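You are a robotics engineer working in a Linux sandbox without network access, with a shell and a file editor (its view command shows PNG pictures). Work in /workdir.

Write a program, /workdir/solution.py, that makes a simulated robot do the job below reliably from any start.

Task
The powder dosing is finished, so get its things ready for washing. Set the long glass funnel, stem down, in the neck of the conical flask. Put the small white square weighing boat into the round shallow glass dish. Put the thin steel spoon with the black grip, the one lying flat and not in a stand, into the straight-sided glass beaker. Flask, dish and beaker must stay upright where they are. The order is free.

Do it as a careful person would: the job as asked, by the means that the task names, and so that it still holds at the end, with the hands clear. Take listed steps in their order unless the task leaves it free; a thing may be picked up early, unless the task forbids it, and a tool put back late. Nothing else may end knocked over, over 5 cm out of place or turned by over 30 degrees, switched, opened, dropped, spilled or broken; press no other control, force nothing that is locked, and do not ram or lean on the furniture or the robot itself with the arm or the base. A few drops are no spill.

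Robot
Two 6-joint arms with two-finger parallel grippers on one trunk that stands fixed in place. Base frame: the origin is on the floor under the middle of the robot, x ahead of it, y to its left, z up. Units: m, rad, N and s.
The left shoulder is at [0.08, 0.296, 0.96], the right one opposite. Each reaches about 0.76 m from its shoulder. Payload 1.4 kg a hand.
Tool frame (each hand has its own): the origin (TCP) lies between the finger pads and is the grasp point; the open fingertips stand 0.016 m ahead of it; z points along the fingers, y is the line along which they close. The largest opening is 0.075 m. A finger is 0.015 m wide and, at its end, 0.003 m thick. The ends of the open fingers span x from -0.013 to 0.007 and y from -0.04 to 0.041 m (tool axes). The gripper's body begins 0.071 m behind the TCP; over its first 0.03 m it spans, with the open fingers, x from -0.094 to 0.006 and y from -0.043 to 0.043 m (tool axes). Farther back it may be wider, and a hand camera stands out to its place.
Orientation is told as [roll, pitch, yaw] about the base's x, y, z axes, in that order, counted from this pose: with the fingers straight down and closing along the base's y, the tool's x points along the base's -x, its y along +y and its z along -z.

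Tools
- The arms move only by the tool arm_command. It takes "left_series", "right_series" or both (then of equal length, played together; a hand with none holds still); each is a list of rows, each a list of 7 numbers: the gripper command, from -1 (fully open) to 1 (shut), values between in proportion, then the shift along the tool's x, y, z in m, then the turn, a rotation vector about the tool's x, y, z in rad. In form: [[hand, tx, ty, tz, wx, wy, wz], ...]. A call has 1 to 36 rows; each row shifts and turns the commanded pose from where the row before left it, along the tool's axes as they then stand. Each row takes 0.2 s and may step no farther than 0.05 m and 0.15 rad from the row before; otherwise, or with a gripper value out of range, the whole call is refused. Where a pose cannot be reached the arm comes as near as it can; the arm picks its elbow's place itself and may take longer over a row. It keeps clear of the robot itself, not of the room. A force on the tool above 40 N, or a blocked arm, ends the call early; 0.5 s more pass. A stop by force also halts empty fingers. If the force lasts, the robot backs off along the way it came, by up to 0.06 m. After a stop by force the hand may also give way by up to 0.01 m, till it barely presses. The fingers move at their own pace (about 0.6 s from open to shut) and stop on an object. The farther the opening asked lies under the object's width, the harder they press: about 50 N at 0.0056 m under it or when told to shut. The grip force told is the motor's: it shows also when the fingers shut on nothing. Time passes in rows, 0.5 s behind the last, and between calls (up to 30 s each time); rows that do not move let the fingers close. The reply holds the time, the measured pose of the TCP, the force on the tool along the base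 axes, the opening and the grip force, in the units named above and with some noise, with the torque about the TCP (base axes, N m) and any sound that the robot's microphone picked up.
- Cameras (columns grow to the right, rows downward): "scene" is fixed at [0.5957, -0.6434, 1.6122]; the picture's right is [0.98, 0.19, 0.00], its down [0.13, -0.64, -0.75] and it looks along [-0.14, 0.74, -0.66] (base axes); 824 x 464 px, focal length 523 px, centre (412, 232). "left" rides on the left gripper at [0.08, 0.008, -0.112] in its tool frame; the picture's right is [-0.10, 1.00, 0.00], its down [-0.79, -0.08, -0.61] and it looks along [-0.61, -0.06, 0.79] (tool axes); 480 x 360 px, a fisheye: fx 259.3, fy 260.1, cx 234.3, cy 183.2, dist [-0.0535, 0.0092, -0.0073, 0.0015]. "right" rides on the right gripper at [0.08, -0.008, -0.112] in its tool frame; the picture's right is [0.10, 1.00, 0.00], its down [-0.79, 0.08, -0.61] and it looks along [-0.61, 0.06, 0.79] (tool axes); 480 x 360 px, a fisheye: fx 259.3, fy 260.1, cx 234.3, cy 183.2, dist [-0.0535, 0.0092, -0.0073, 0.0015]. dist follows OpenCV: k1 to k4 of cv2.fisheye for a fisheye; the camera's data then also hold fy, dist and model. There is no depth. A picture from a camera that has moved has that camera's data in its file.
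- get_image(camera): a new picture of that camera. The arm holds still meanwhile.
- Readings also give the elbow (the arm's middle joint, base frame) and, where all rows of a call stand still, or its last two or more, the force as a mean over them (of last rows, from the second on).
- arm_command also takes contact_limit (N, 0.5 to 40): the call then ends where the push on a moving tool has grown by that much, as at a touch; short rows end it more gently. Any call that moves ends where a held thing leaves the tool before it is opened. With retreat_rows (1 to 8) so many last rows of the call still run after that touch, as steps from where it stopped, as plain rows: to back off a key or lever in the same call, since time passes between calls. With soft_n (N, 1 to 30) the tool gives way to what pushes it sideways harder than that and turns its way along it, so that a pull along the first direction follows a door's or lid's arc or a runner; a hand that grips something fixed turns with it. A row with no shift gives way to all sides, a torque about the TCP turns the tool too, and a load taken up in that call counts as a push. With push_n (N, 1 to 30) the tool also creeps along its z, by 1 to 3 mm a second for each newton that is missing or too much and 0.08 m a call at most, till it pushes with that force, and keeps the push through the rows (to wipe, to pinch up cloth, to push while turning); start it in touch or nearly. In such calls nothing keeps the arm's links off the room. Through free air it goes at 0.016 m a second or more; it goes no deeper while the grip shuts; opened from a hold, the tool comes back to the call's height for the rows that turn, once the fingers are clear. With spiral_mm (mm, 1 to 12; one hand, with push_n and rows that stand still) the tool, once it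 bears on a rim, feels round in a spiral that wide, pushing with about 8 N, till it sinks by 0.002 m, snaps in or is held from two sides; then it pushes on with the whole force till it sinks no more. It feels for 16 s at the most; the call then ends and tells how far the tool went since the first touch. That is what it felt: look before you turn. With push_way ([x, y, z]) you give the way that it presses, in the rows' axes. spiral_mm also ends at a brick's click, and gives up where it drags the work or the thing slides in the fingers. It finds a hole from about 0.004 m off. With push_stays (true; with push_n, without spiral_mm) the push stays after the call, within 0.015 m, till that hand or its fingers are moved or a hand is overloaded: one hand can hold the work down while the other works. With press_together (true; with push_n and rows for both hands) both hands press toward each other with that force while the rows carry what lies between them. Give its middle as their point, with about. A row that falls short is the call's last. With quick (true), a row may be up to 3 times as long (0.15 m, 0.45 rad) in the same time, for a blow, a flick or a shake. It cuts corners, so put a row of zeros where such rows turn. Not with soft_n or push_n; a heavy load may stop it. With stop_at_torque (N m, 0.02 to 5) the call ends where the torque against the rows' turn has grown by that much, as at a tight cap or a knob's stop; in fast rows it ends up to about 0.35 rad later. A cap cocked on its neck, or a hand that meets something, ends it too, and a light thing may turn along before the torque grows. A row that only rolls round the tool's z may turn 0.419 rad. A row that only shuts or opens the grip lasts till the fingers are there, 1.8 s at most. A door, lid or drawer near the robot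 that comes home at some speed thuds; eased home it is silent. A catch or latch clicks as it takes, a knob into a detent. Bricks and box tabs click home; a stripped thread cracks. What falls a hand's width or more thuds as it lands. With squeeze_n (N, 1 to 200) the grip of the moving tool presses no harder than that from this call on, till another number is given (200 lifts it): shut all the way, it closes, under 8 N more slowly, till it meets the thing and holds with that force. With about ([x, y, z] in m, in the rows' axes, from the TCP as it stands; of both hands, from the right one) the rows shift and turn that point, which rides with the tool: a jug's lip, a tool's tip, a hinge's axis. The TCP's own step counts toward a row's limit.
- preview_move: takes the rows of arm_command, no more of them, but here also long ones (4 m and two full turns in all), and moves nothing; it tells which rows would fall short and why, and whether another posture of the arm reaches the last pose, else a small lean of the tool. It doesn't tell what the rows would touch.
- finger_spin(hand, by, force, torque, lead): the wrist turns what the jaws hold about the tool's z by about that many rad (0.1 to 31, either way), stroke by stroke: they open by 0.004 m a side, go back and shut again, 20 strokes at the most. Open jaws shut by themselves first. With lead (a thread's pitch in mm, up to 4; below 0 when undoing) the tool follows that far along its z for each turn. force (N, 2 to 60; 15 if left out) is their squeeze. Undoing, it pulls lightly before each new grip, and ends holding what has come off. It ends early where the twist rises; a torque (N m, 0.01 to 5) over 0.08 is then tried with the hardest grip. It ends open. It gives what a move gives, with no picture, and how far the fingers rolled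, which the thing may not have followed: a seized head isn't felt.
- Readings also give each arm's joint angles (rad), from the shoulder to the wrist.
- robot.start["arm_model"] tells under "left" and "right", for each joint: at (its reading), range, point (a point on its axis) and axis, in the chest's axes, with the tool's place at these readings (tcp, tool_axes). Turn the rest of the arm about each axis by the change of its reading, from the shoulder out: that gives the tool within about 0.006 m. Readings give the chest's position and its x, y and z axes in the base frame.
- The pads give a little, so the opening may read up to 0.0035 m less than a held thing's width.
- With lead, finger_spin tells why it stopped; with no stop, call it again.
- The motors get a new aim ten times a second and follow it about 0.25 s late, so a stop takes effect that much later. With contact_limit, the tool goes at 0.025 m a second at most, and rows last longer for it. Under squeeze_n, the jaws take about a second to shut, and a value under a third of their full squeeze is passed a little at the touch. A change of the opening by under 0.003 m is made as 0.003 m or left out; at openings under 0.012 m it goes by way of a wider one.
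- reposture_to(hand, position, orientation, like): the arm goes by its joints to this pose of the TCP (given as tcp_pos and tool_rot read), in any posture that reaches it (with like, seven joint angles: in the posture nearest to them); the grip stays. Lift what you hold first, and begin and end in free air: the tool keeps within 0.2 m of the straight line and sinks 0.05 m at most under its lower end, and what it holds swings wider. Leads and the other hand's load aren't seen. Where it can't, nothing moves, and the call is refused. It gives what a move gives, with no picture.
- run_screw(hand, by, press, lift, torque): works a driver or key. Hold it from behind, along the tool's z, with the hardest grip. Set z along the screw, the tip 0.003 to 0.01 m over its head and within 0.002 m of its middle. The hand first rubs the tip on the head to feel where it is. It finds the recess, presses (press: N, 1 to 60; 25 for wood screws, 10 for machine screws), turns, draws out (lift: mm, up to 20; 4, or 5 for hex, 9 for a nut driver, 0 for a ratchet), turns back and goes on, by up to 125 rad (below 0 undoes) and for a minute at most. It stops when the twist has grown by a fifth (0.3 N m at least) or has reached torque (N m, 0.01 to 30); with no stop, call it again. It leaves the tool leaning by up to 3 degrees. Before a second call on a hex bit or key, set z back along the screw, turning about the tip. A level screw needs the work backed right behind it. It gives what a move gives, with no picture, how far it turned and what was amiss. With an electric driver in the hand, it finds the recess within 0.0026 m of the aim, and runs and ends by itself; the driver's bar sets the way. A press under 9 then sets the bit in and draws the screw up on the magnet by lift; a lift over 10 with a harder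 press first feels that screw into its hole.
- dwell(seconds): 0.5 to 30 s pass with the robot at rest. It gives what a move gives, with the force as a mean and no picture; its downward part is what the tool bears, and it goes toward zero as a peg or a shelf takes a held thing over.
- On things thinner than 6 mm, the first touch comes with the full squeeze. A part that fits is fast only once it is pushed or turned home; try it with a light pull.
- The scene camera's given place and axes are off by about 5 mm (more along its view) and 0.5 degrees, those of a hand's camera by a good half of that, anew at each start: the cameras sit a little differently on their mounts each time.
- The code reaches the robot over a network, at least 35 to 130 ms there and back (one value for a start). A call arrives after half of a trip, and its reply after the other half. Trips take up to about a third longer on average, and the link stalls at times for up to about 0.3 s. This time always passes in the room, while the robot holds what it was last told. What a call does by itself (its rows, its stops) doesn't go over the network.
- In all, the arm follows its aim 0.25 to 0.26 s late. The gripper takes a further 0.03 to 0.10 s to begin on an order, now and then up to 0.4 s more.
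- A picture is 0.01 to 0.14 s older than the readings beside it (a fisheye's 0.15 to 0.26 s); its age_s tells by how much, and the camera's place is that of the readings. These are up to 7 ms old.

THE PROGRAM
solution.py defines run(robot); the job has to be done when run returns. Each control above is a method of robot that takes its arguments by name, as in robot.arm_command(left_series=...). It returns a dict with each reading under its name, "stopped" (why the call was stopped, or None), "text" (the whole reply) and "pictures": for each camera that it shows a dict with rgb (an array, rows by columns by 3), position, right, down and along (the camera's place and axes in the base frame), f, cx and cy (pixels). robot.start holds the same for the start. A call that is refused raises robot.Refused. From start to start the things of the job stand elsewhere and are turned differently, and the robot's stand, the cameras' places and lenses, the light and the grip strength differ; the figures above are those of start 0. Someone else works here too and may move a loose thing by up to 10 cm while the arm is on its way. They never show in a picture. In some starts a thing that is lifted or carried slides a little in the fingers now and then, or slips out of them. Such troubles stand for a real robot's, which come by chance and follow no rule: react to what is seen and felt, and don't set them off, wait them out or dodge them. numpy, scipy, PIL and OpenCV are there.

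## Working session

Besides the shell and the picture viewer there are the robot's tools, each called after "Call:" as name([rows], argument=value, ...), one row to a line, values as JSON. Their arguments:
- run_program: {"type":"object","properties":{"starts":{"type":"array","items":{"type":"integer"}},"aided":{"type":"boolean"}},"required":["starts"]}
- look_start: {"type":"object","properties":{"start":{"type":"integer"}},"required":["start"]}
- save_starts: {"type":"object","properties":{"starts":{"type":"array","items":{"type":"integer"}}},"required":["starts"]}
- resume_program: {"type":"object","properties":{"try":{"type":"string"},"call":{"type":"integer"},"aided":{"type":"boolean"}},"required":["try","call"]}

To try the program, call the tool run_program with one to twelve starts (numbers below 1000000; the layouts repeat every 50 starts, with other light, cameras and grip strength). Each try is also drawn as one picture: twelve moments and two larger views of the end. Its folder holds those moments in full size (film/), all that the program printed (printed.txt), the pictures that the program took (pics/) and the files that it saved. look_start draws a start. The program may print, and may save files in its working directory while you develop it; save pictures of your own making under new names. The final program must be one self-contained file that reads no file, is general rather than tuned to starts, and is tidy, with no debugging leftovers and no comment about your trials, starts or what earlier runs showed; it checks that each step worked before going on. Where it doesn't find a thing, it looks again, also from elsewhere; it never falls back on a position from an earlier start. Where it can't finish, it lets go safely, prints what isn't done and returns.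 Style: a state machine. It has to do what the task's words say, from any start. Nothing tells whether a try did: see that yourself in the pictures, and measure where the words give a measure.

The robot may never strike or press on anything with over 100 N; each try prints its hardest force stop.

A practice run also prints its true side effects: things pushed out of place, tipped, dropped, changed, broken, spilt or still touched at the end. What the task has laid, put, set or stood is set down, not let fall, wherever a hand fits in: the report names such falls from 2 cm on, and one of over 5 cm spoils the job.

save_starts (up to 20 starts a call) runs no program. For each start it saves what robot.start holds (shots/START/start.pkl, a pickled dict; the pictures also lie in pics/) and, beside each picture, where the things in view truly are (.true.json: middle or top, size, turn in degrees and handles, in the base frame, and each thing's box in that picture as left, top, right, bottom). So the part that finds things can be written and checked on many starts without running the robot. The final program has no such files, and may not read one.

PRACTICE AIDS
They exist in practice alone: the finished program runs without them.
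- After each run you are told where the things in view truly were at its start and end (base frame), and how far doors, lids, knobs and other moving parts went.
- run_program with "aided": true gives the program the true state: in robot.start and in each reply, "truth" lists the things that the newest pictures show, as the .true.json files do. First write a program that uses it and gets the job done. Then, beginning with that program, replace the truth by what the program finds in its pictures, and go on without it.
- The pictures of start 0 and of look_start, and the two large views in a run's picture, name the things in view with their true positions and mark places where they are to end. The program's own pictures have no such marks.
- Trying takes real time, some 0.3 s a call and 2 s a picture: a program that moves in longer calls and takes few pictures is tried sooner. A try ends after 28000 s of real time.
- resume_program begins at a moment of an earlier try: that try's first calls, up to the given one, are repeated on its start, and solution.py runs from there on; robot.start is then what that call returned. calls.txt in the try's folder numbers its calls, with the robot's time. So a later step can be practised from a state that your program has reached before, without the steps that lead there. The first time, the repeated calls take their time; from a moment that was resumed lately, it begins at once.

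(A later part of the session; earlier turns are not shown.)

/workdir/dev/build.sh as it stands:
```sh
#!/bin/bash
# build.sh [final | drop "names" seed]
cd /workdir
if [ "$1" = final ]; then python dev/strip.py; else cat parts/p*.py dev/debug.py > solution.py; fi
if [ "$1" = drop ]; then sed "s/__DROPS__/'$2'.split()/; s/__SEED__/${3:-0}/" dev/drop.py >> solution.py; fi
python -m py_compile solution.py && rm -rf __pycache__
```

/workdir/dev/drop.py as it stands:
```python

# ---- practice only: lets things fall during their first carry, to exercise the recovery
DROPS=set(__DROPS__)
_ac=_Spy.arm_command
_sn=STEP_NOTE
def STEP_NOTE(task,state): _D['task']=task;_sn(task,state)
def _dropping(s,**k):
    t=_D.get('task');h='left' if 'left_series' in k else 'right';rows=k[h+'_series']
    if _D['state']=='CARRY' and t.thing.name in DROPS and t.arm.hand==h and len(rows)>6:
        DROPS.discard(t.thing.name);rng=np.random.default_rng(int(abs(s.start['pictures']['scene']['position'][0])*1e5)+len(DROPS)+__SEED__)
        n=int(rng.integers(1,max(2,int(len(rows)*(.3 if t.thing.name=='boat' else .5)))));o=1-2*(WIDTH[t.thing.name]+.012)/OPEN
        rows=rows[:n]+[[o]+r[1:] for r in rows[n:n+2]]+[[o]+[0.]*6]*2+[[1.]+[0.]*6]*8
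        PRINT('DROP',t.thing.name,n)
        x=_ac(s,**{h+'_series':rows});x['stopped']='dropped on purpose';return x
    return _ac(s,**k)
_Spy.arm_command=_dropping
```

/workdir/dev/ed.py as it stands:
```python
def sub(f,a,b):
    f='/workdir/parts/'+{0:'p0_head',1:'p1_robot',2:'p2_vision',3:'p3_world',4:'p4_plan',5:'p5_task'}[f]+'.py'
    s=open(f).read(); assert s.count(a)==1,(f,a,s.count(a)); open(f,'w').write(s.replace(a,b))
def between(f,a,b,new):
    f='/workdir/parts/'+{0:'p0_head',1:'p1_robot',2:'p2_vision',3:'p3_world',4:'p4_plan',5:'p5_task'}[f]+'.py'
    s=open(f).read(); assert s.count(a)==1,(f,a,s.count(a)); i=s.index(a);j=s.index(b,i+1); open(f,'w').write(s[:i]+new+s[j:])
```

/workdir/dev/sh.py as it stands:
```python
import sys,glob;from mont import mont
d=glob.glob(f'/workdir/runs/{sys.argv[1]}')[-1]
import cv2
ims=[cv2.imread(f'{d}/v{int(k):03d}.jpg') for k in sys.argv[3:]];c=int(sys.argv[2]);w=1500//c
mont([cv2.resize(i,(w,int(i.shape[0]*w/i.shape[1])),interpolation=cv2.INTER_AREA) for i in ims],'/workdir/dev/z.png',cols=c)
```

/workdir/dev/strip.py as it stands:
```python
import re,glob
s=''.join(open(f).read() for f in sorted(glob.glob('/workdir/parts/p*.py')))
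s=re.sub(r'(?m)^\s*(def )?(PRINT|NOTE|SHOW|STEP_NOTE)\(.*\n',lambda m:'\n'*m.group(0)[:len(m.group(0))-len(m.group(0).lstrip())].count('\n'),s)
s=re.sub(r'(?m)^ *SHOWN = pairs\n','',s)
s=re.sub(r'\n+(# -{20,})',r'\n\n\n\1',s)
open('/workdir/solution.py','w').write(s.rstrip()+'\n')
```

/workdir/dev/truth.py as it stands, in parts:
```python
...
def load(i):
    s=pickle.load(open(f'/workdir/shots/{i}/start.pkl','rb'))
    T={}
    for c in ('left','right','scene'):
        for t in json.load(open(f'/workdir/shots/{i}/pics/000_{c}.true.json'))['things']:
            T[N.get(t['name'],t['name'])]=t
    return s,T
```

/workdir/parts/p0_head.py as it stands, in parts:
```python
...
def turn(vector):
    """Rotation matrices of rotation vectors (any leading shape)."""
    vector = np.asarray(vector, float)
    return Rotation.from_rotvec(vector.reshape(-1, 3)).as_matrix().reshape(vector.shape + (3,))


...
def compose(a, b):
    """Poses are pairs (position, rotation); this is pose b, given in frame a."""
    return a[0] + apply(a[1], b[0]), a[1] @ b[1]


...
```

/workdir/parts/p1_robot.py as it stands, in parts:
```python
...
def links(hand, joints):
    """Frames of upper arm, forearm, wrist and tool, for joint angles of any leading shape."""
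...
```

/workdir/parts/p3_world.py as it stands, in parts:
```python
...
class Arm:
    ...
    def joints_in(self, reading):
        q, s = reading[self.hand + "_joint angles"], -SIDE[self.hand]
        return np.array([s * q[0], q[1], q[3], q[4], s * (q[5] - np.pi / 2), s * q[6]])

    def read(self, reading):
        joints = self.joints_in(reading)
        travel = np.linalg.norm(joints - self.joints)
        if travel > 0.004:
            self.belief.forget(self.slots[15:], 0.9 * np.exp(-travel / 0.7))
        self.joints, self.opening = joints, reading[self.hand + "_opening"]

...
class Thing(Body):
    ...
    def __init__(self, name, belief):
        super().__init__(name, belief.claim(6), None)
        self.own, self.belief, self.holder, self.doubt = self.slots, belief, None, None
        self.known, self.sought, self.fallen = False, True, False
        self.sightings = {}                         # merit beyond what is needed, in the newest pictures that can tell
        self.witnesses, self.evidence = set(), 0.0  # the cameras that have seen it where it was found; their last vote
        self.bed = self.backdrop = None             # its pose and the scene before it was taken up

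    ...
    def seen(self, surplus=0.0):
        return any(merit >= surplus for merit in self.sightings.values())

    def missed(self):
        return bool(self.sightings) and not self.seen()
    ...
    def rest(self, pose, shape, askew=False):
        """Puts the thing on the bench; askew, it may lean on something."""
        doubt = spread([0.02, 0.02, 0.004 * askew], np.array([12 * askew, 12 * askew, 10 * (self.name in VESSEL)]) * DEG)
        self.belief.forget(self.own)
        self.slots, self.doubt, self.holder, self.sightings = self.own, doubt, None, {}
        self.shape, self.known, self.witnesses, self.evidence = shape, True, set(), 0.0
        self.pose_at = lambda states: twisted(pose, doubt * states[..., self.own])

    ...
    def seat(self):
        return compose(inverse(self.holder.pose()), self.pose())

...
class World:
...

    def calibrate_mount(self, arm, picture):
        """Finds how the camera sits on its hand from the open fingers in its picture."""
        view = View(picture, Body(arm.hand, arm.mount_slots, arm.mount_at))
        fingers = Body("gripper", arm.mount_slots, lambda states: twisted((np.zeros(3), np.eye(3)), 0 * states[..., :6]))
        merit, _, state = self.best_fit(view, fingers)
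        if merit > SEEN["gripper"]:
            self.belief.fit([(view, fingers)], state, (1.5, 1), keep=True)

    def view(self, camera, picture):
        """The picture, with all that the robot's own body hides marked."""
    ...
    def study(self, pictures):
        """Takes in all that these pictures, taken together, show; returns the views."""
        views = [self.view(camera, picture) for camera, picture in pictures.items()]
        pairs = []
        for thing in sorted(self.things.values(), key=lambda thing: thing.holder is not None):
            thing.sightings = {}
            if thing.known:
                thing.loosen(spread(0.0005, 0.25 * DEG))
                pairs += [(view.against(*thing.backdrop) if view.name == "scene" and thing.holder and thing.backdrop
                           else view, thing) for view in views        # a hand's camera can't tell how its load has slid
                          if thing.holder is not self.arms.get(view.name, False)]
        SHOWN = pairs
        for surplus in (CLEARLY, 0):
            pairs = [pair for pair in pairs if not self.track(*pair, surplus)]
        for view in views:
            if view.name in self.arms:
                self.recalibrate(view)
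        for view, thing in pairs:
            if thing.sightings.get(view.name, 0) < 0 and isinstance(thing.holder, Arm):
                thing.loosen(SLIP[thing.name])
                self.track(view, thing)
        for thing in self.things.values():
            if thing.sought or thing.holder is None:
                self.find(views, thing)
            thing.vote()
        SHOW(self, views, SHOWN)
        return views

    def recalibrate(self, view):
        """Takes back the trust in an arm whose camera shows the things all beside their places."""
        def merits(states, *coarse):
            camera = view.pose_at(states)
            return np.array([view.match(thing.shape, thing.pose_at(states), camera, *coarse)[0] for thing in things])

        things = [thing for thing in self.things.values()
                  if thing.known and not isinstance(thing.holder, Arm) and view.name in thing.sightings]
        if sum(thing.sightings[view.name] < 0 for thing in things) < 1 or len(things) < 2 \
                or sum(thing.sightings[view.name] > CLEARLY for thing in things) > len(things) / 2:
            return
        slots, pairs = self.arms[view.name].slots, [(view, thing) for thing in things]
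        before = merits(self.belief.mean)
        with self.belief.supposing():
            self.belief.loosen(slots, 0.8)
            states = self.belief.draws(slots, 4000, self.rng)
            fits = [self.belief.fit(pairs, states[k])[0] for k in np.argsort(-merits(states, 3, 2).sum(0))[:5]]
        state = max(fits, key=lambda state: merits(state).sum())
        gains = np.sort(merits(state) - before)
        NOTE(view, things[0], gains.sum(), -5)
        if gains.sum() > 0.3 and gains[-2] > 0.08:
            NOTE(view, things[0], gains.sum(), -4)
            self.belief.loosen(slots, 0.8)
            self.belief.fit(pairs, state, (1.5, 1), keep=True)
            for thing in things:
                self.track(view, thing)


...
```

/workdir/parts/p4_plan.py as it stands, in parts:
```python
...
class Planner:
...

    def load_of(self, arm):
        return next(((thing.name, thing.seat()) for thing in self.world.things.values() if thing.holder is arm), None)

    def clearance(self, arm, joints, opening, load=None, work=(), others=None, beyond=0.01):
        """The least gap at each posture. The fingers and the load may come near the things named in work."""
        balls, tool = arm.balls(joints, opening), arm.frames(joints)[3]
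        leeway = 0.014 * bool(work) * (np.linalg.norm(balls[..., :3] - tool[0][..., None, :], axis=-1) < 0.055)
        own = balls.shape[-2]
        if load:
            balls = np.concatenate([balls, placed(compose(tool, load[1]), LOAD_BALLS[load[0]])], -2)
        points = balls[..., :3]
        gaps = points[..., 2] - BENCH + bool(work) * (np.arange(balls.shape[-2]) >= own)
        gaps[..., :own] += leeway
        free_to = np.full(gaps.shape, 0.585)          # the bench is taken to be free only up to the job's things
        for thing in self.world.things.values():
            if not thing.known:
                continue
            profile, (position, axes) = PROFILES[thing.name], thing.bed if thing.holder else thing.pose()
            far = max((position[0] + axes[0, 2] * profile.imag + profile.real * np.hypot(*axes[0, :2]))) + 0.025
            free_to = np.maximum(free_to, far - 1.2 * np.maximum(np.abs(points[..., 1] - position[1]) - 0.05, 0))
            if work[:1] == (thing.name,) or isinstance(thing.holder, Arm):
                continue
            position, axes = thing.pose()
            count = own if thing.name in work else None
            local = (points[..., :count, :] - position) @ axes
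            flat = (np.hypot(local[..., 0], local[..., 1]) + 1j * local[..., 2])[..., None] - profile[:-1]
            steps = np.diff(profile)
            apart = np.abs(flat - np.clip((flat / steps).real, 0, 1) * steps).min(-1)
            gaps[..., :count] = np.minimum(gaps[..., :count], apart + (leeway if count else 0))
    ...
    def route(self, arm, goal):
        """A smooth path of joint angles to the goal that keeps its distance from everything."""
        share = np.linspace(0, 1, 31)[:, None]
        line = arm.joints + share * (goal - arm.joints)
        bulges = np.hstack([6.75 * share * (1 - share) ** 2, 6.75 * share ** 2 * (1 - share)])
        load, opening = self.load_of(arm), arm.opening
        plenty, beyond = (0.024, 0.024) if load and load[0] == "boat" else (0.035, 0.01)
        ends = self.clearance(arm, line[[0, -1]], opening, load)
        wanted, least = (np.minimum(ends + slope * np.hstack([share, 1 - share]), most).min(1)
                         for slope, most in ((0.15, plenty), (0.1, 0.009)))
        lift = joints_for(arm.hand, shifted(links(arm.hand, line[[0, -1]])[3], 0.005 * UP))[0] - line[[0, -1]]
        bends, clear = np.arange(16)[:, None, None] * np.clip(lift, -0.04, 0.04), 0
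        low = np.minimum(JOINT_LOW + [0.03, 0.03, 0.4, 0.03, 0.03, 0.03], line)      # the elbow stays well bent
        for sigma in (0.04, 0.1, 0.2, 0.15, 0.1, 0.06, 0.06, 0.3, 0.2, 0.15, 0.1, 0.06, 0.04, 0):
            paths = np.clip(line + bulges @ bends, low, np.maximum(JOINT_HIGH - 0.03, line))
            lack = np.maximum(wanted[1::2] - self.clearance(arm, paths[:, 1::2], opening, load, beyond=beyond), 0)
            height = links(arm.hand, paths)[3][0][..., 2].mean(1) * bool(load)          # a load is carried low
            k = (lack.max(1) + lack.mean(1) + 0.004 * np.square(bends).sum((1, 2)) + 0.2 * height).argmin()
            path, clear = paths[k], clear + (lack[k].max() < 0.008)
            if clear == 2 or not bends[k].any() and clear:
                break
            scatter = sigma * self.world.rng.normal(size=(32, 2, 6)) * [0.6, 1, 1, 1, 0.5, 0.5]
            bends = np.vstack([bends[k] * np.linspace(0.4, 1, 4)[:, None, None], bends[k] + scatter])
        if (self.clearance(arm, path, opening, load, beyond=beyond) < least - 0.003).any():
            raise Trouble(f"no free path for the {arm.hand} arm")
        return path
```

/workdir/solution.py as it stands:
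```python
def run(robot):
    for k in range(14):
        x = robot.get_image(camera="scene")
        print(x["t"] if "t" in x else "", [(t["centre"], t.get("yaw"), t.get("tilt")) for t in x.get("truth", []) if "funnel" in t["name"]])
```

```bash
cd /workdir/dev; ./build.sh; cat > t50.py <<'EOF'
"""TCP path of the funnel's carries: t50.py GLOB [v]"""
import sys,os,re,glob,pickle,numpy as np
G={};exec(compile(open('/workdir/solution.py').read(),'sol','exec'),G);globals().update({k:v for k,v in G.items() if not k.startswith('__')})
for d in sorted(glob.glob(f'/workdir/runs/{sys.argv[1]}')):
    if not os.path.exists(d+'/log.pkl'): continue
    start,rep=pickle.load(open(d+'/log.pkl','rb'))
    for l in open(d+'/log.txt'):
        if l.startswith('== CARRY'):
            i=int(l.split()[-1]);k,a,x=rep[i]
            if k!='arm_command': continue
            h='left' if 'left_series' in a else 'right';prev=next(r[2] for r in rep[i-1::-1] if r[0]=='arm_command')
            if not .007<prev[h+'_opening']<.012 or prev[h+'_tcp_pos'][2]>1.02: continue
            p=links(h,Arm.joints_in(type('a',(),{'hand':h}),prev))[3];P=[np.r_[p[0],np.degrees(np.arccos(-p[1][2,2]))]]
            for r in a[h+'_series']:
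                p=compose(p,(np.array(r[1:4]),turn(r[4:])));P.append(np.r_[p[0],np.degrees(np.arccos(-p[1][2,2]))])
            P=np.array(P)
            print(os.path.basename(d),h[0],len(P),'x0 %.3f xmin %.3f at z %.3f'%(P[0,0],P[:,0].min(),P[P[:,0].argmin(),2]),'end',P[-1].round(2),(x['stopped'] or '')[:18],x[h+'_tcp_pos'] if x['stopped'] else '')
            if len(sys.argv)>2: print(P[::2].round(3))
EOF
python t50.py 024_start60 v; python t50.py '024*'; python t50.py '01[78]*'
```

```text
024_start60 l 32 x0 0.488 xmin 0.488 at z 0.980 end [  0.69  -0.01   1.22 107.04] stopped in row 10  [0.5149, 0.0068, 1.087]
[[  0.488   0.011   0.98   30.057]
 [  0.491   0.013   0.995  32.081]
 [  0.496   0.013   1.013  35.164]
 [  0.502   0.013   1.037  39.155]
 [  0.511   0.011   1.064  44.262]
 [  0.525   0.007   1.093  50.634]
 [  0.544  -0.      1.119  57.763]
 [  0.569  -0.01    1.139  65.24 ]
 [  0.595  -0.019   1.164  73.757]
 [  0.62   -0.025   1.184  81.986]
 [  0.641  -0.028   1.199  89.374]
 [  0.658  -0.027   1.208  95.496]
 [  0.671  -0.023   1.215 100.244]
 [  0.679  -0.019   1.22  103.676]
 [  0.685  -0.015   1.221 106.041]
 [  0.688  -0.014   1.221 107.045]]
024_start50 l 9 x0 0.540 xmin 0.540 at z 0.985 end [ 0.56  0.08  1.07 45.01]  
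024_start51 l 24 x0 0.487 xmin 0.487 at z 0.967 end [ 0.66  0.    1.16 83.46] stopped in row 7 ( [0.5339, 0.0607, 1.0076]
024_start51 l 23 x0 0.489 xmin 0.489 at z 0.970 end [ 0.58 -0.01  1.16 70.59]  
024_start52 l 33 x0 0.493 xmin 0.493 at z 0.975 end [ 0.7   0.01  1.21 99.48] stopped in row 6 ( [0.5106, 0.0603, 1.0222]
024_start52 l 32 x0 0.464 xmin 0.464 at z 0.975 end [  0.7    0.01   1.21 104.42]  
024_start53 l 37 x0 0.494 xmin 0.451 at z 1.027 end [ 0.51 -0.06  1.2  97.67]  
024_start54 l 20 x0 0.538 xmin 0.499 at z 1.015 end [ 0.54 -0.08  1.13 64.87]  
024_start55 r 32 x0 0.539 xmin 0.539 at z 0.974 end [  0.73  -0.08   1.22 105.67]  
024_start57 l 26 x0 0.492 xmin 0.492 at z 0.968 end [ 0.66 -0.01  1.13 81.45]  
024_start58 l 20 x0 0.495 xmin 0.413 at z 1.051 end [ 0.47 -0.02  1.16 54.68]  
024_start59 r 20 x0 0.491 xmin 0.442 at z 1.078 end [ 0.47 -0.06  1.14 62.56]  
024_start60 l 32 x0 0.488 xmin 0.488 at z 0.980 end [  0.69  -0.01   1.22 107.04] stopped in row 10  [0.5149, 0.0068, 1.087]
024_start61 r 14 x0 0.539 xmin 0.539 at z 0.980 end [ 0.66 -0.1   1.06 60.65]  
017_start11 r 33 x0 0.536 xmin 0.536 at z 0.982 end [  0.78  -0.15   1.2  116.67]  
017_start15 r 11 x0 0.544 xmin 0.544 at z 0.969 end [ 0.61 -0.13  1.02 46.54]  
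017_start20 l 31 x0 0.538 xmin 0.538 at z 0.981 end [  0.73   0.09   1.22 106.89]  
017_start24 r 20 x0 0.534 xmin 0.534 at z 0.969 end [ 0.64  0.06  1.14 84.44] stopped in row 10  [0.583, 0.062, 1.0656]
017_start28 r 9 x0 0.539 xmin 0.539 at z 0.962 end [ 0.59 -0.01  1.   49.11]  
017_start33 r 22 x0 0.494 xmin 0.494 at z 0.980 end [ 0.64 -0.01  1.15 77.92]  
017_start36 l 35 x0 0.530 xmin 0.515 at z 1.040 end [  0.61  -0.11   1.21 100.63]  
017_start5 r 34 x0 0.541 xmin 0.509 at z 1.002 end [  0.73  -0.07   1.21 105.85]  
018_start13 r 23 x0 0.542 xmin 0.390 at z 1.094 end [ 0.46 -0.13  1.12 51.19]  
018_start17 l 23 x0 0.548 xmin 0.435 at z 1.074 end [ 0.47 -0.13  1.17 67.98]  
018_start28 r 37 x0 0.546 xmin 0.546 at z 0.955 end [  0.76  -0.09   1.18 115.44]  
018_start38 r 32 x0 0.495 xmin 0.495 at z 0.973 end [ 0.7  -0.14  1.21 94.25]  
018_start7 l 14 x0 0.492 xmin 0.492 at z 0.974 end [ 0.57  0.02  1.07 53.1 ]  
018_start74 r 25 x0 0.536 xmin 0.536 at z 0.968 end [ 0.65  0.03  1.2  93.91]  
```

```bash
cd /workdir/runs; for d in 01[4-9]_* 02[0-4]_*; do [ -f $d/log.txt ] && awk -v d=$d '/TROUBLE/{t=1} /TAKEN/{ if(t){ n=split($0,a," "); for(i=1;i<=n;i++) if(a[i] ~ /TAKEN/){ match(a[i],/-?[0-9]*\.[0-9]+TAKEN/); v=substr(a[i],RSTART,RLENGTH-5); print v, a[i-1], d, a[1], a[2]} } }' $d/log.txt; done | sort -n | awk '{c++; if($1<0.42) print} END{print c}'
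```

```text
.01 fun 024_start60 v77 right
.13 boa 024_start55 v12 left
.13 spo 024_start52 v44 right
.16 spo 019_start35 v35 right
.23 fun 024_start59 v54 scene
.24 boa 022_start36 v19 scene
.29 fun 019_start30 v58 scene
.31 boa 019_start1 v19 left
.31 fun 019_start6 v35 scene
.32 fun 019_start27 v76 scene
.33 spo 024_start52 v46 scene
.35 boa 021_start36 v24 left
.35 fun 017_start5 v55 scene
.35 spo 018_start38 v41 right
.37 boa 022_start11 v19 scene
.39 spo 019_start1 v41 right
.40 boa 019_start12 v72 scene
.41 boa 019_start27 v11 scene
118
```

```bash
cd /workdir/runs; sed -n '/^v8 /,/^v20 /p' 024_start55/log.txt | cut -c1-170; echo; sed -n '/^v36 /,/^v62 /p' 024_start52/log.txt | cut -c1-200
```

```text
v8 left bea .30 fun .43(.7) dis .49(.6) spo .55 boa .02,.03,.29? |
v9 scene bea .54 fun .59 fla .56 dis .64 spo .61 boa -.01,.28? |
v10 left bea .30 fun .43(.7) dis .49(.6) spo .55 boa .02,.29? |
TROUBLE the boat is not there
== RECOVER call 17
   l 11 d183.4 t 29.1 o 0.0701 0.2 z 1.1227 short 1 182 
   l 2 d0.0 t 30.2 o 0.0749 0.1 z 1.1237
== SURVEY call 19
v11 scene bea .54 fun .59 fla .56 dis .64 spo .61 boa .28?,.02 |
v12 left bea .29,.28 fun .48 fla .34 dis .58 spo .57 boa .38F,.13TAKEN,.38 |
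v13 right bea .48 fun .53 fla .55(.3) dis .43 spo .52 boa .18?,.27(.5) |
== CHOOSE call 22
boat 0.02 left
== PREPARE call 22
v14 scene bea .54 fun .59 fla .56 dis .64 spo .61 boa .03,.27? |
== APPROACH call 23
   l 13 d230.7 t 37.5 o 0.0749 0.1 z 1.0407 short 5 231 
v15 scene bea .54 fun .59 fla .56 dis .64 spo .61 boa .04,.03,.28? |
v16 left bea .30 fun .45 fla .36(.8) dis .54 spo .57(.8) boa .66 |
   l 2 d0.0 t 40.0 o 0.0701 0.0 z 1.0418
   l 5 d53.5 t 41.6 o 0.0701 0.1 z 0.9874 short 3 55 
v17 scene bea .54 fun .59 fla .56 dis .65 spo .61 boa .01,.02,.22? |
v18 left bea .31,.30 fun .38 fla .37(.6) dis .49 spo .55(.8) boa .62 |
== GRASP call 30
   l 7 d36.9 t 45.1 o 0.0701 0.1 z 0.9604 short 1 29  miss [0.2 0.8 0.1 0.3 0.1 0. ]
v19 left bea .29,.31,.33? fun .32(.9),.32,.35F fla .29(.6),.28(.6),.20? dis .41(.8) spo .49(.7),.39?,.50F boa .56 |
   l 6 d23.3 t 48.3 o 0.0701 0.0 z 0.9384 short 1 23  miss [ 1.2  0.2  0.3  0.1 -0.3 -0.1]
v20 left bea .32,.01gain,.35? fun .31(.8),.32?,.22? fla .21(.6),.14? dis .32(.7),.16? spo .46(.7),.35?,.45? boa .44 |

v36 right fla .10(.7),.18? | spo tip[-47.  11. 191.] err[ 47. -11. -49.] tilt 19/28
TROUBLE the spoon does not show
== RECOVER call 75
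   r 8 d0.0 t 143.2 o 0.0316 24.0 z 1.2078
   l 23 d438.8 t 148.4 o 0.0751 0.1 z 1.119 short 1 416 
== CARRY call 77
0.0195 [0.2274 0.3316 0.    ]
   r 24 d33.7 t 153.9 o 0.0316 23.6 z 1.2052 short 2 3 
== ALIGN call 78
   l 27 d499.9 t 160.1 o 0.0751 0.0 z 1.0793 short 2 467 
v37 left bea .36 fla .46(.9) spo .34(.7) | spo tip[ 11.  23. 187.] err[ 48.  -6. -55.] tilt 7/28
v38 scene bea .49 dis .26,.08? spo .21(.2),.01(.3) boa .10 | spo tip[ 11.  23. 187.] err[ 48.  -6. -55.] tilt 7/28
v39 right fla .11(.7),.12(.7),.12? | spo tip[ 11.  23. 187.] err[ 48.  -6. -55.] tilt 7/28
== CARRY call 82
-0.0259 [0.053  0.2793 0.    ]
== LAY_DOWN call 82
   l 27 d497.8 t 169.1 o 0.0751 0.0 z 1.1197 short 2 469 
v40 scene bea .50 dis .25,.09? spo .02(.3) boa .04,.05 | spo tip[ 11.  24. 187.] err[ 48.  -6. -56.] tilt 7/28
v41 left bea .26,.25 fun .47 fla .39(.6) dis .41 spo .11(.7),.12(.7) boa .48 | spo tip[ 11.  24. 187.] err[ 48.  -6. -56.] tilt 7/28
0.0 0.02 [ 0.4495 -0.1519  0.937 ] [-0.      0.4439 -0.8961]
   r 25 d155.1 t 177.5 o 0.0316 23.2 z 1.0951
   r 24 d87.2 t 182.9 o 0.0316 23.6 z 1.0301 short 2 254 
   r 10 d66.9 t 185.5 o 0.0316 24.0 z 0.9735 short 3 58  miss [ 1.3 -0.   2.3  0.2 -0.6 -0.4]
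   settled [1.5 0.  2.4]
   r 2 d0.0 t 186.7 o 0.0513 0.1 z 0.9715
   r 13 d89.8 t 189.9 o 0.0513 0.2 z 1.0564 short 3 86  miss [-1.3 -0.2  2.6  0.2 -0.3  0.2]
== SURVEY call 90
v42 scene bea .49 fla .58(.8) dis .52 boa .46 spo .40?,.41?,.48F,.31? |
v43 left bea .29(.7),.28(.7) fun .49 fla .38(.7) dis .47 boa .46 spo .55F,.44?,.47F,.10 |
v44 right bea .13(.6),.01(.5) fla .40(.6) spo .45?,.49F,.47F,.50F,.13TAKEN,.48 |
   r 36 d262.6 t 210.4 o 0.0513 0.0 z 1.1323 short 2 223 
   r 2 d0.0 t 211.6 o 0.0751 0.1 z 1.132
   l 8 d112.0 t 213.8 o 0.0751 0.1 z 1.0857 short 3 108 
v45 left bea .41(.3) fun .50 fla .41(.6) dis .55 spo .18(.3),.17(.3),.38?,.35?,.40?,.31?,.51(.4) boa .56 |
v46 scene bea .49 fun .55(.9) fla .59 dis .54 spo .11,.58F,.55F,.50F,.36?,.33TAKEN,.58 boa .46 |
== CHOOSE call 98
   l 7 d105.9 t 224.0 o 0.0751 0.0 z 1.117 short 1 103 
spoon 0.0187 right
== PREPARE call 99
v47 scene bea .49 fun .55(.9) fla .59 dis .54 spo .58 boa .46 |
   l 25 d356.9 t 231.1 o 0.0751 0.1 z 1.0838 short 2 358 
v48 left bea .45 fla .41(.6) spo .59(.7) |
== APPROACH call 102
   r 2 d0.0 t 233.5 o 0.0524 0.0 z 1.1315
   r 26 d236.1 t 239.3 o 0.0524 0.1 z 1.0257 short 3 250 
v49 scene bea .48 fun .45(.5) fla .58 spo .56(.7) |
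v50 right fla .34(.5),.33(.5),.44gain,.44RECAL,.52(.5) spo .49(.9),.17(.9),.50 |
== GRASP call 106
   r 11 d65.8 t 244.5 o 0.0524 0.0 z 0.9686 short 2 61  miss [-2.2 -0.9 -0.4 -0.   0.3 -0.2]
v51 right spo .55 fla .50(.3) |
   r 7 d27.0 t 246.9 o 0.0524 0.1 z 0.9424 short 0 27  miss [-1.   0.3 -0.5 -0.3  0.2  0.2]
v52 right bea .28(.5),.16? spo .52 |
   r 4 d6.7 t 248.8 o 0.0524 0.0 z 0.936 short 1 6  miss [-0.   0.8  0.2  0.2  0.1  0.5]
   settled [-0.1  0.9  0.2]
   r 8 d0.0 t 251.8 o 0.0343 21.1 z 0.9354
== LIFT call 112
   r 9 d56.0 t 254.2 o 0.0316 21.3 z 0.9798 short 2 45  miss [-1.9 -2.  -0.7 -0.4  0.4  0.1]
== CARRY call 113
0.0196 [0.2282 0.3316 0.    ]
   r 21 d166.6 t 259.2 o 0.0316 21.5 z 1.0847
   r 21 d116.0 t 264.0 o 0.0313 20.4 z 1.1711 short 5 299 
== ALIGN call 115
v53 left bea .45 fla .42(.6) spo .54(.7) | spo tip[ 11.   5. 142.] err[ 3. -0. -4.] tilt 17/16
v54 scene bea .50 dis .45(.4) spo .53(.4) | spo tip[ 11.   5. 142.] err[ 3. -0. -4.] tilt 17/16
v55 right fla .31(.6),.30(.6) | spo tip[ 11.   5. 142.] err[ 3. -0. -4.] tilt 17/16
   r 7 d19.2 t 268.5 o 0.0309 21.7 z 1.1458 short 2 26  miss [ 1.4 -0.9 -1.4 -0.1 -0.   0.3]
   r 4 d4.1 t 269.9 o 0.0309 21.7 z 1.1458 short 2 2  miss [-0.6  0.3 -2.  -0.1  0.2 -0.1]
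   settled [-1.1  0.2 -1.9]
v56 left bea .44 fla .43(.6) spo .59(.8) | spo tip[ -9.  -3. 116.] err[ 5.  0. -2.] tilt 20/22
v57 scene bea .48 dis .46(.4) spo .52(.4) | spo tip[ -9.  -3. 116.] err[ 5.  0. -2.] tilt 20/22
v58 right fla .38(.7) | spo tip[ -9.  -3. 116.] err[ 5.  0. -2.] tilt 20/22
   r 4 d5.5 t 273.7 o 0.0309 21.3 z 1.1501 short 3 5  miss [-1.2  1.1  2.1  0.2  0.   0.3]
   r 4 d5.6 t 275.1 o 0.0309 21.4 z 1.1492 short 2 2  miss [-0.4 -0.5  1.7 -0.1 -0.2 -0.2]
   settled [-0.1 -0.5  1.7]
v59 left bea .43 fla .43(.6) spo .58(.8) | spo tip[ -4.  -1. 118.] err[ 3. -0. -2.] tilt 20/20
v60 scene bea .48 dis .46(.4) spo .54(.4) | spo tip[ -4.  -1. 118.] err[ 3. -0. -2.] tilt 20/20
v61 right fla .38(.7) | spo tip[ -4.  -1. 118.] err[ 3. -0. -2.] tilt 20/20
== LOWER call 128
   r 9 d43.0 t 280.0 o 0.0309 21.9 z 1.1038 short 3 47  miss [ 0.9  1.  -3.9 -0.1  0.4  0.1]
v62 left bea .40 fla .40(.6) spo .57(.8) | spo tip[-10.   0.  73.] err[ 3. -1. -1.] tilt 18/19
```

```bash
cd /workdir/runs; sed -n '/^v24 /,/^v36 /p' 024_start52/log.txt | cut -c1-200; cd ../dev; python sh.py 024_start52 2 28 29 31 32
```

```text
v24 right fla .27(.4) dis .23(.4),.18(.4) boa .21(.4),-.01(.4) | spo tip[  2.   9. 142.] err[ 2. -2. -3.] tilt 19/18
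   r 7 d34.8 t 99.3 o 0.0316 23.8 z 1.1338 short 1 25  miss [-0.2 -0.   1.2  0.2  0.2 -0.2]
   settled [-0.6  0.4  1.2]
v25 left bea .43 fla .43(.6) spo .61(.5) | spo tip[ -2.  -1. 119.] err[ 29.  -7. -40.] tilt 23/22
v26 scene bea .41(.5) fun .50 fla .54(.6) dis .46(.4) | spo tip[ -2.  -1. 119.] err[ 29.  -7. -40.] tilt 23/22
v27 right fun .36(.3),.30gain,.30RECAL,.05(.6),.18?,.22? fla .32(.5),.08(.8),.11? dis .27(.8),.26(.8),.36(.9) boa .20,.54 | spo tip[ -2.  -1. 119.] err[ 29.  -7. -40.] tilt 23/22
   r 9 d57.2 t 106.0 o 0.0316 23.6 z 1.1599 short 7 39  miss [-0.6  0.2 -6.9 -0.2  0.9  0.1]
   r 4 d11.8 t 107.4 o 0.0316 23.7 z 1.1714 short 5 12  miss [ 0.5 -0.   5.5 -0.2 -1.   0.4]
   r 4 d13.1 t 108.8 o 0.0316 23.9 z 1.1666 short 1 5  miss [-0.9 -0.2  0.7  0.1  0.   0.1]
   settled [-0.9 -0.   0.7]
v28 left bea .45 fla .42(.6) spo .12(.6),.07(.6),.24(.7) | spo tip[-33.   8. 151.] err[ 34. -13. -41.] tilt 22/21
v29 scene bea .41(.4) fun .48 fla .25(.7) dis .46(.4) | spo tip[-33.   8. 151.] err[ 34. -13. -41.] tilt 22/21
v30 right fun .20(.4),-.03(.4) fla .06(.5),.05(.5),.26gain,.04? dis .15,.33 boa .36 | spo tip[-33.   8. 151.] err[ 34. -13. -41.] tilt 22/21
TROUBLE the spoon does not show
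== RECOVER call 64
   r 8 d0.0 t 114.3 o 0.0316 24.2 z 1.1664
   l 24 d363.0 t 119.7 o 0.0751 0.0 z 1.1187 short 1 364 
== CARRY call 66
0.0175 [0.0544 0.3316 0.    ]
   r 24 d49.7 t 125.2 o 0.0316 23.9 z 1.1977 short 1 37 
== ALIGN call 67
   l 23 d441.1 t 130.5 o 0.0751 0.0 z 1.0805 short 3 416 
v31 left bea .39 fla .52(.3) spo .22(.7),.25(.7) | spo tip[-24.  22. 181.] err[ 57. -17. -58.] tilt 2/18
v32 scene bea .50 spo .18(.5),.08(.5) | spo tip[-24.  22. 181.] err[ 57. -17. -58.] tilt 2/18
v33 right | spo tip[-24.  22. 181.] err[ 57. -17. -58.] tilt 2/18
== CARRY call 71
0.0193 [0.2277 0.3316 0.    ]
   r 20 d32.7 t 138.2 o 0.0316 23.4 z 1.2082 short 2 11 
== ALIGN call 72
v34 left bea .36 fla .54(.3) spo .10(.8),.11(.8),.24(.9) | spo tip[-47.  11. 191.] err[ 47. -11. -49.] tilt 19/28
v35 scene bea .50 spo -.01(.3) | spo tip[-47.  11. 191.] err[ 47. -11. -49.] tilt 19/28
v36 right fla .10(.7),.18? | spo tip[-47.  11. 191.] err[ 47. -11. -49.] tilt 19/28
```

View /workdir/dev/z.png

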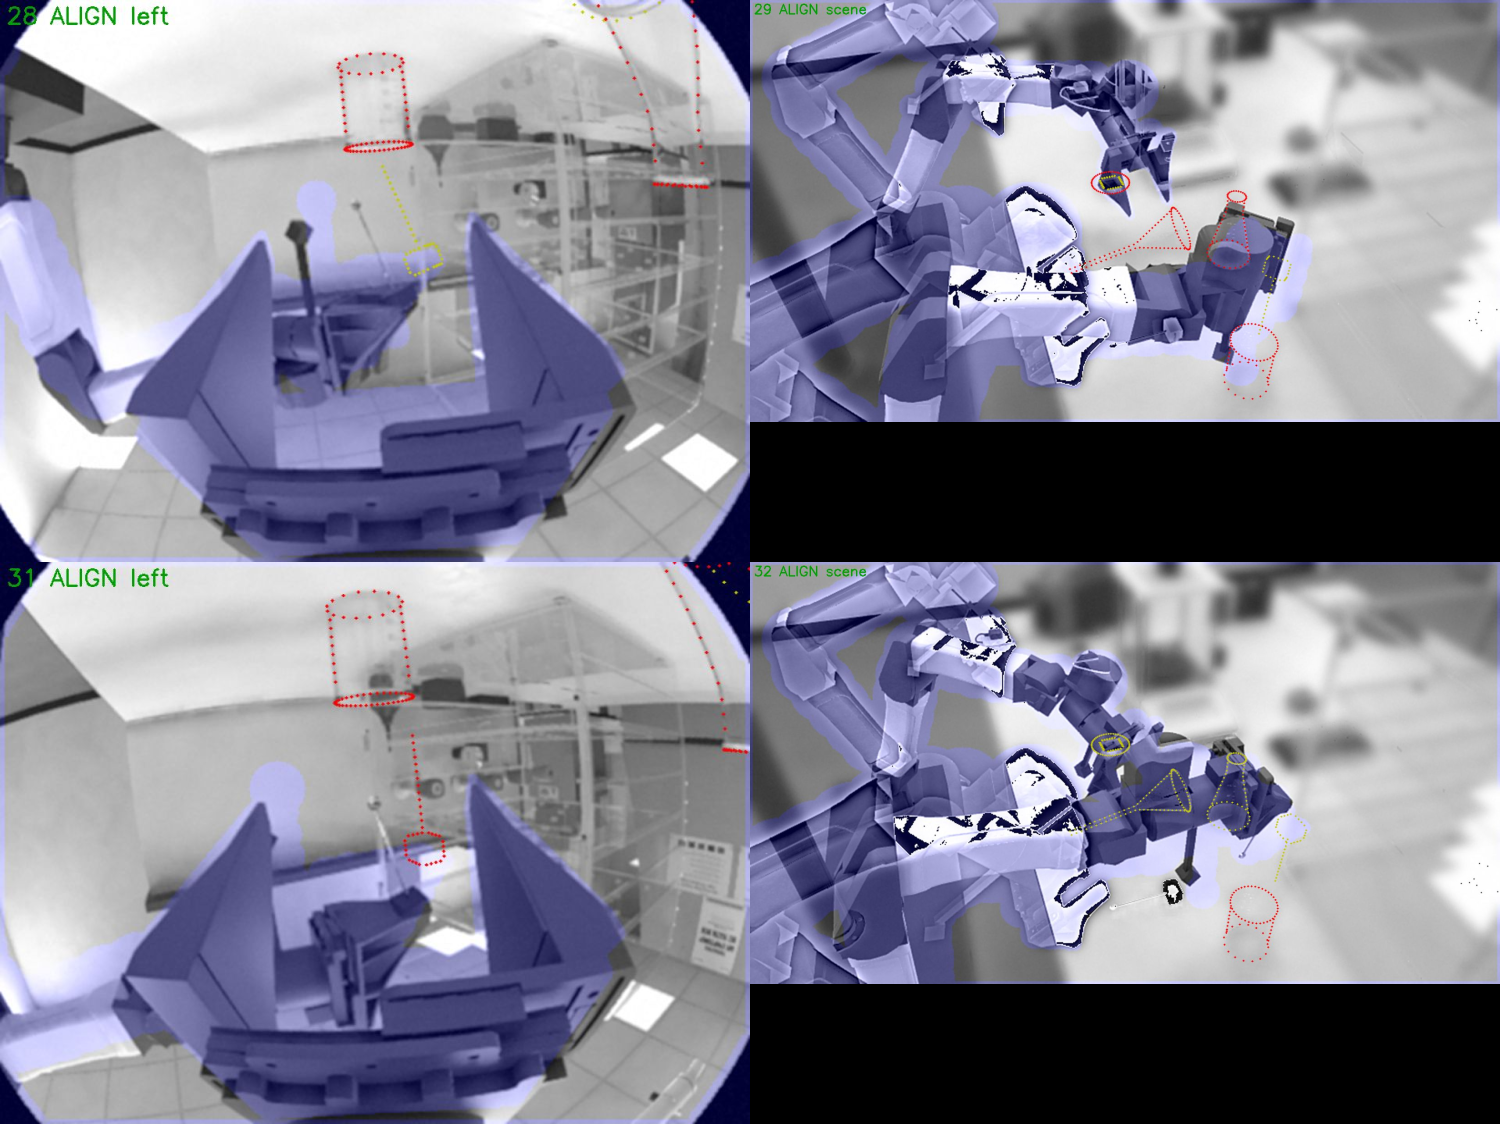

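```bash
cd /workdir/runs; for d in 01[2-9]_* 02[0-4]_*; do [ -f $d/log.txt ] && awk -v d=$d '/^==/{s=$2} /RECAL/{print d, s, $0}' $d/log.txt; done | cut -c1-230; echo; for d in 01[2-9]_* 02[0-4]_*; do [ -f $d/log.txt ] && awk -v d=$d '/^==/{s=$2} /gain/{ match($0,/-?[0-9]*\.[0-9]+gain/); v=substr($0,RSTART,RLENGTH-4); if(v+0>0.18 && $0 !~ /RECAL/) print d, s, $0}' $d/log.txt; done | cut -c1-200 | head -30
```

```text
019_start1 CHECK v57 right bea .34(.7),.25(.7),.36gain,.36RECAL,.33(.7) fun .35(.5),.25(.5) fla .18(.6),.16(.6),.29(.6) spo .18(.8),.23(.8),.34(.8) |
024_start52 ALIGN v27 right fun .36(.3),.30gain,.30RECAL,.05(.6),.18?,.22? fla .32(.5),.08(.8),.11? dis .27(.8),.26(.8),.36(.9) boa .20,.54 | spo tip[ -2.  -1. 119.] err[ 29.  -7. -40.] tilt 23/22
024_start52 APPROACH v50 right fla .34(.5),.33(.5),.44gain,.44RECAL,.52(.5) spo .49(.9),.17(.9),.50 |

017_start5 GRASP v23 left fun .44(.4),.20gain fla .27(.5),.28(.5),.19? dis .44(.6) boa .14,.15?,.16? |
017_start5 GRASP v24 left fun .44(.4),.21gain fla .28(.5),.29(.5),.20? dis .48(.6) boa .14,.15?,.13? |
017_start5 GRASP v39 left fun .45(.4),.25gain fla .28(.5),.29(.5),.18? dis .45(.7) boa .14,.15?,.17? |
017_start5 GRASP v40 left fun .46(.4),.21gain fla .28(.5),.15? dis .45(.7) boa .13,.14? |
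018_start13 GRASP v10 left dis .40(.6),.37gain boa .11,.21? |
018_start13 GRASP v11 left dis .41(.6),.39gain boa .20,.12,.24? |
018_start13 GRASP v13 left dis .43(.6),.35gain boa .24,.13,.27? |
018_start28 SURVEY v43 right bea .47,.21gain fun .00(.0),.54F,.86TAKEN,.54 fla .42(.2) dis .36,.35 boa .30 spo .56F,.54F,.59F,.36?,.60TAKEN,.56 |
018_start38 APPROACH v18 left bea .26(.6),.25(.5),.20gain fun .36 fla .20,.20? dis .56 spo .60(.3) boa .16,.15,.29?,.21? |
018_start38 GRASP v19 left bea .28(.5),.26(.5),.29gain,.18? fun .35 fla .17,.16? dis .45 spo .54(.3) boa .13,.15,.19?,.14? |
018_start38 GRASP v20 left bea .31(.5),.29(.5),.39gain,.17? fun .35 fla .16,.15? dis .44 boa .21,.19?,.15? |
018_start7 LOWER v25 left bea .36,.35gain fun .47(.7) fla .28(.5),.20? dis .13(.8),.16(.8),.25? | boa tip[-12.   2.  12.] err[10. -2.  0.] tilt 0/9
019_start1 APPROACH v41 right bea .20(.8),.33(.9),.38gain,.34? fun .47(.9) fla .33(.3),.33(.4) spo .22(.8),.21(.8),.59F,.39TAKEN,.59(.8) |
019_start16 ALIGN v42 left bea .27,.30gain fun .13(.7),.11(.7),.42F,.45(.7) fla .45 spo .31(.7),.30(.7) | spo tip[ -4.   0. 141.] err[-4. -3.  7.] tilt 27/22
019_start22 SURVEY v88 left bea .21(.8),.20(.9),.25gain,.25? fun .49 fla .28 dis .11,.23?,.47 spo .54(.9) boa .12,.13,.21?,.40F,.42TAKEN,.48 |
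019_start22 SURVEY v98 left bea .21,.20,.26gain,.23? fun .48 fla .28,.27 dis .35,.24?,.49 spo .54(.9) boa .37 |
019_start27 CHECK v60 right bea .36(.6),.20gain fun .33(.7),.18(.7),.27?,.25? fla .33(.6),.15(.6),.22? dis .40(.8) spo .54(.7) boa .34 |
019_start30 FINISH v86 left bea .23,.24,.34gain fla .34 dis .37,.35 fun .15,.16 spo .36 boa .45 |
019_start6 CHECK v44 right bea .42(.7),.39gain fun .25,.26 fla .18(.8),.13(.8),.19? dis .23,.11,.02? spo .57(.8) boa .33,.21 |
020_start14 ALIGN v12 left fun .38(.6),.35gain,.33(.6) fla .29 dis .08(.6),.08(.7),.16? | boa tip[ 43. -18.  66.] err[-1. -6.  1.] tilt 1/1
020_start14 ALIGN v14 left fun .39(.5),.38gain fla .29 dis .33(.8),.00(.0),.27? | boa tip[40. -5. 46.] err[-0. -3.  3.] tilt 1/1
020_start14 ALIGN v16 left fun .38(.6),.40gain fla .30 dis .00(.0),.19? | boa tip[ 39. -11.  48.] err[ 1. -2.  2.] tilt 0/1
020_start14 LOWER v17 left fun .40(.5),.48gain fla .24,.23? dis .37,.00(.0),.32? | boa tip[ 38. -12.  26.] err[ 0. -2.  2.] tilt 0/0
020_start14 CHECK v19 left fun .42(.6),.49gain fla .33,.34 dis .40(.7) boa .20 |
020_start9 GRASP v65 left bea .32(.7),.22gain,.23? fun .37(.9) dis .35(.9),.06? spo .51 boa .20 |
020_start9 GRASP v66 left bea .32(.7),.35gain,.24? fun .36(.9) dis .34(.9),.08? spo .52 boa .20 |
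020_start9 GRASP v68 left bea .33(.7),.32(.7),.24gain fun .37(.9) dis .30(.9) spo .51 boa .20,.21 |
020_start9 GRASP v94 left bea .22(.6),.21gain,.21? fun .28(.9) dis .14(.9),.10? spo .49(.8) boa .18 |
020_start9 GRASP v104 left bea .29(.6),.19gain,.20? fun .30(.9),.29?,.23? dis .31(.9),.27(.9),.07? spo .49(.8),.49F boa .20 |
020_start9 GRASP v107 left bea .25(.7),.25gain fun .29(.9) dis .17(.9),.09? spo .48(.8) boa .18 |
```

```bash
cd /workdir/dev; cat > e_.py <<'EOF'
from ed import *
sub(3,'''            if view.name in self.arms:
                self.recalibrate(view)''','''            if view.name in self.arms and not self.load_of(self.arms[view.name]):
                self.recalibrate(view)''')
sub(3,'''        things = [thing for thing in self.things.values()
                  if thing.known and not isinstance(thing.holder, Arm) and view.name in thing.sightings]
''','''        things = [thing for thing in self.things.values() if thing.holder is None and view.name in thing.sightings]
''')
sub(3,"gains[-2] > 0.08:","gains[-2] > 0.08 and gains[0] > -0.03:")
sub(3,'''    def calibrate_mount(self''','''    def load_of(self, arm):
        return next(((thing.name, thing.seat()) for thing in self.things.values() if thing.holder is arm), None)

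    def calibrate_mount(self''')
between(4,"    def load_of(self","    def clearance(","")
sub(4,"self.load_of(arm)","self.world.load_of(arm)")
sub(3,'''        self.bed = self.backdrop = None ''','''        self.proven = False                         # whether they have left no doubt of it
        self.bed = self.backdrop = None ''')
sub(3,'''in self.sightings.values())
        return self.evidence''','''in self.sightings.values())
        self.proven |= self.evidence > 2 * CLEARLY
        return self.evidence''')
sub(3,"self.shape, self.known, self.witnesses, self.evidence = shape, True, set(), 0.0","self.shape, self.known, self.witnesses, self.evidence, self.proven = shape, True, set(), 0.0, False")
sub(4,'''            free_to = np.maximum(free_to, far - 1.2 * np.maximum(np.abs(points[..., 1] - position[1]) - 0.05, 0))
''','''            if thing.proven or not thing.fallen:
                free_to = np.maximum(free_to, far - 1.2 * np.maximum(np.abs(points[..., 1] - position[1]) - 0.05, 0))
''')
EOF
python e_.py; ./build.sh; python smoke.py 6; grep -n "do_survey" -A18 ../parts/p5_task.py
```

```text
The boat is in the dish.
The spoon is in the beaker.
The funnel is in the flask.
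6 t 118 elbow 0.78 real 5
250:    def do_survey(self):
251-        things = self.world.things.values()
252-        self.driver.look("scene", *SIDE)
253-        for (x, y, z, yaw, tilt), arm in itertools.product(VIEWPOINTS, self.world.arms.values()):
254-            if not any(thing.sought for thing in things):
255-                break
256-            side = SIDE[arm.hand]
257-            pose = np.array([x, y * side, z]), tool_axes(yaw * side * DEG, tilt * DEG)
258-            self.driver.park(self.planner.other(arm))
259-            if self.planner.margin(arm, pose, OPEN) > 0.01:
260-                self.driver.travel(arm, pose)
261-                self.driver.look(arm.hand, "scene")
262-        for thing in things:
263-            thing.sought = not thing.known
264-        return State.CHOOSE
265-
266-    def do_choose(self):
267-        self.done.update(name for name in VESSEL if self.is_in(self.world.things[name]))
268-        self.park_both()
```

```bash
cd /workdir; ls; ls parts dev; wc -l parts/*.py solution.py; cat dev/build.sh
```

```text
dev
parts
parts_v1
parts_v2
parts_v3
pics
runs
shots
solution.py
start0
dev:
a.txt
a0.txt
a1.txt
armerr.pkl
b.txt
build.sh
debug.py
droop.py
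drop.py
e1.py
e2.py
e3.py
e4.py
e5.py
e6.py
e7.py
e_.py
ed.py
fallen.pkl
held.pkl
k0.py
kin.py
lg.sh
lib.py
log.txt
m0.png
m1.png
mont.py
ov0.py
q.py
replay.py
rim.py
scenecal.pkl
sh.py
sm.py
smoke.py
strip.py
t1.py
t10.py
t11.py
t12.py
t13.py
t14.py
t15.py
t16.py
t2.py
t20.py
t21.py
t22.py
t23.py
t24.py
t24b.py
t25.py
t26.py
t27.py
t28.py
t29.py
t3.py
t30.py
t31.py
t32.py
t33.py
t34.py
t35.py
t4.py
t40.py
t41.py
t42.py
t43.py
t44.py
t45.py
t46.py
t47.py
t48.py
t49.py
t5.py
t50.py
t6.py
t7.py
t8.py
t9.py
truth.py
z.png
z0.png
z2.png
z8.png

parts:
p0_head.py
p1_robot.py
p2_vision.py
p3_world.py
p4_plan.py
p5_task.py
    87 parts/p0_head.py
    83 parts/p1_robot.py
   365 parts/p2_vision.py
   351 parts/p3_world.py
   305 parts/p4_plan.py
   505 parts/p5_task.py
  1767 solution.py
  3463 total
#!/bin/bash
# build.sh [final | drop "names" seed]
cd /workdir
if [ "$1" = final ]; then python dev/strip.py; else cat parts/p*.py dev/debug.py > solution.py; fi
if [ "$1" = drop ]; then sed "s/__DROPS__/'$2'.split()/; s/__SEED__/${3:-0}/" dev/drop.py >> solution.py; fi
python -m py_compile solution.py && rm -rf __pycache__
```

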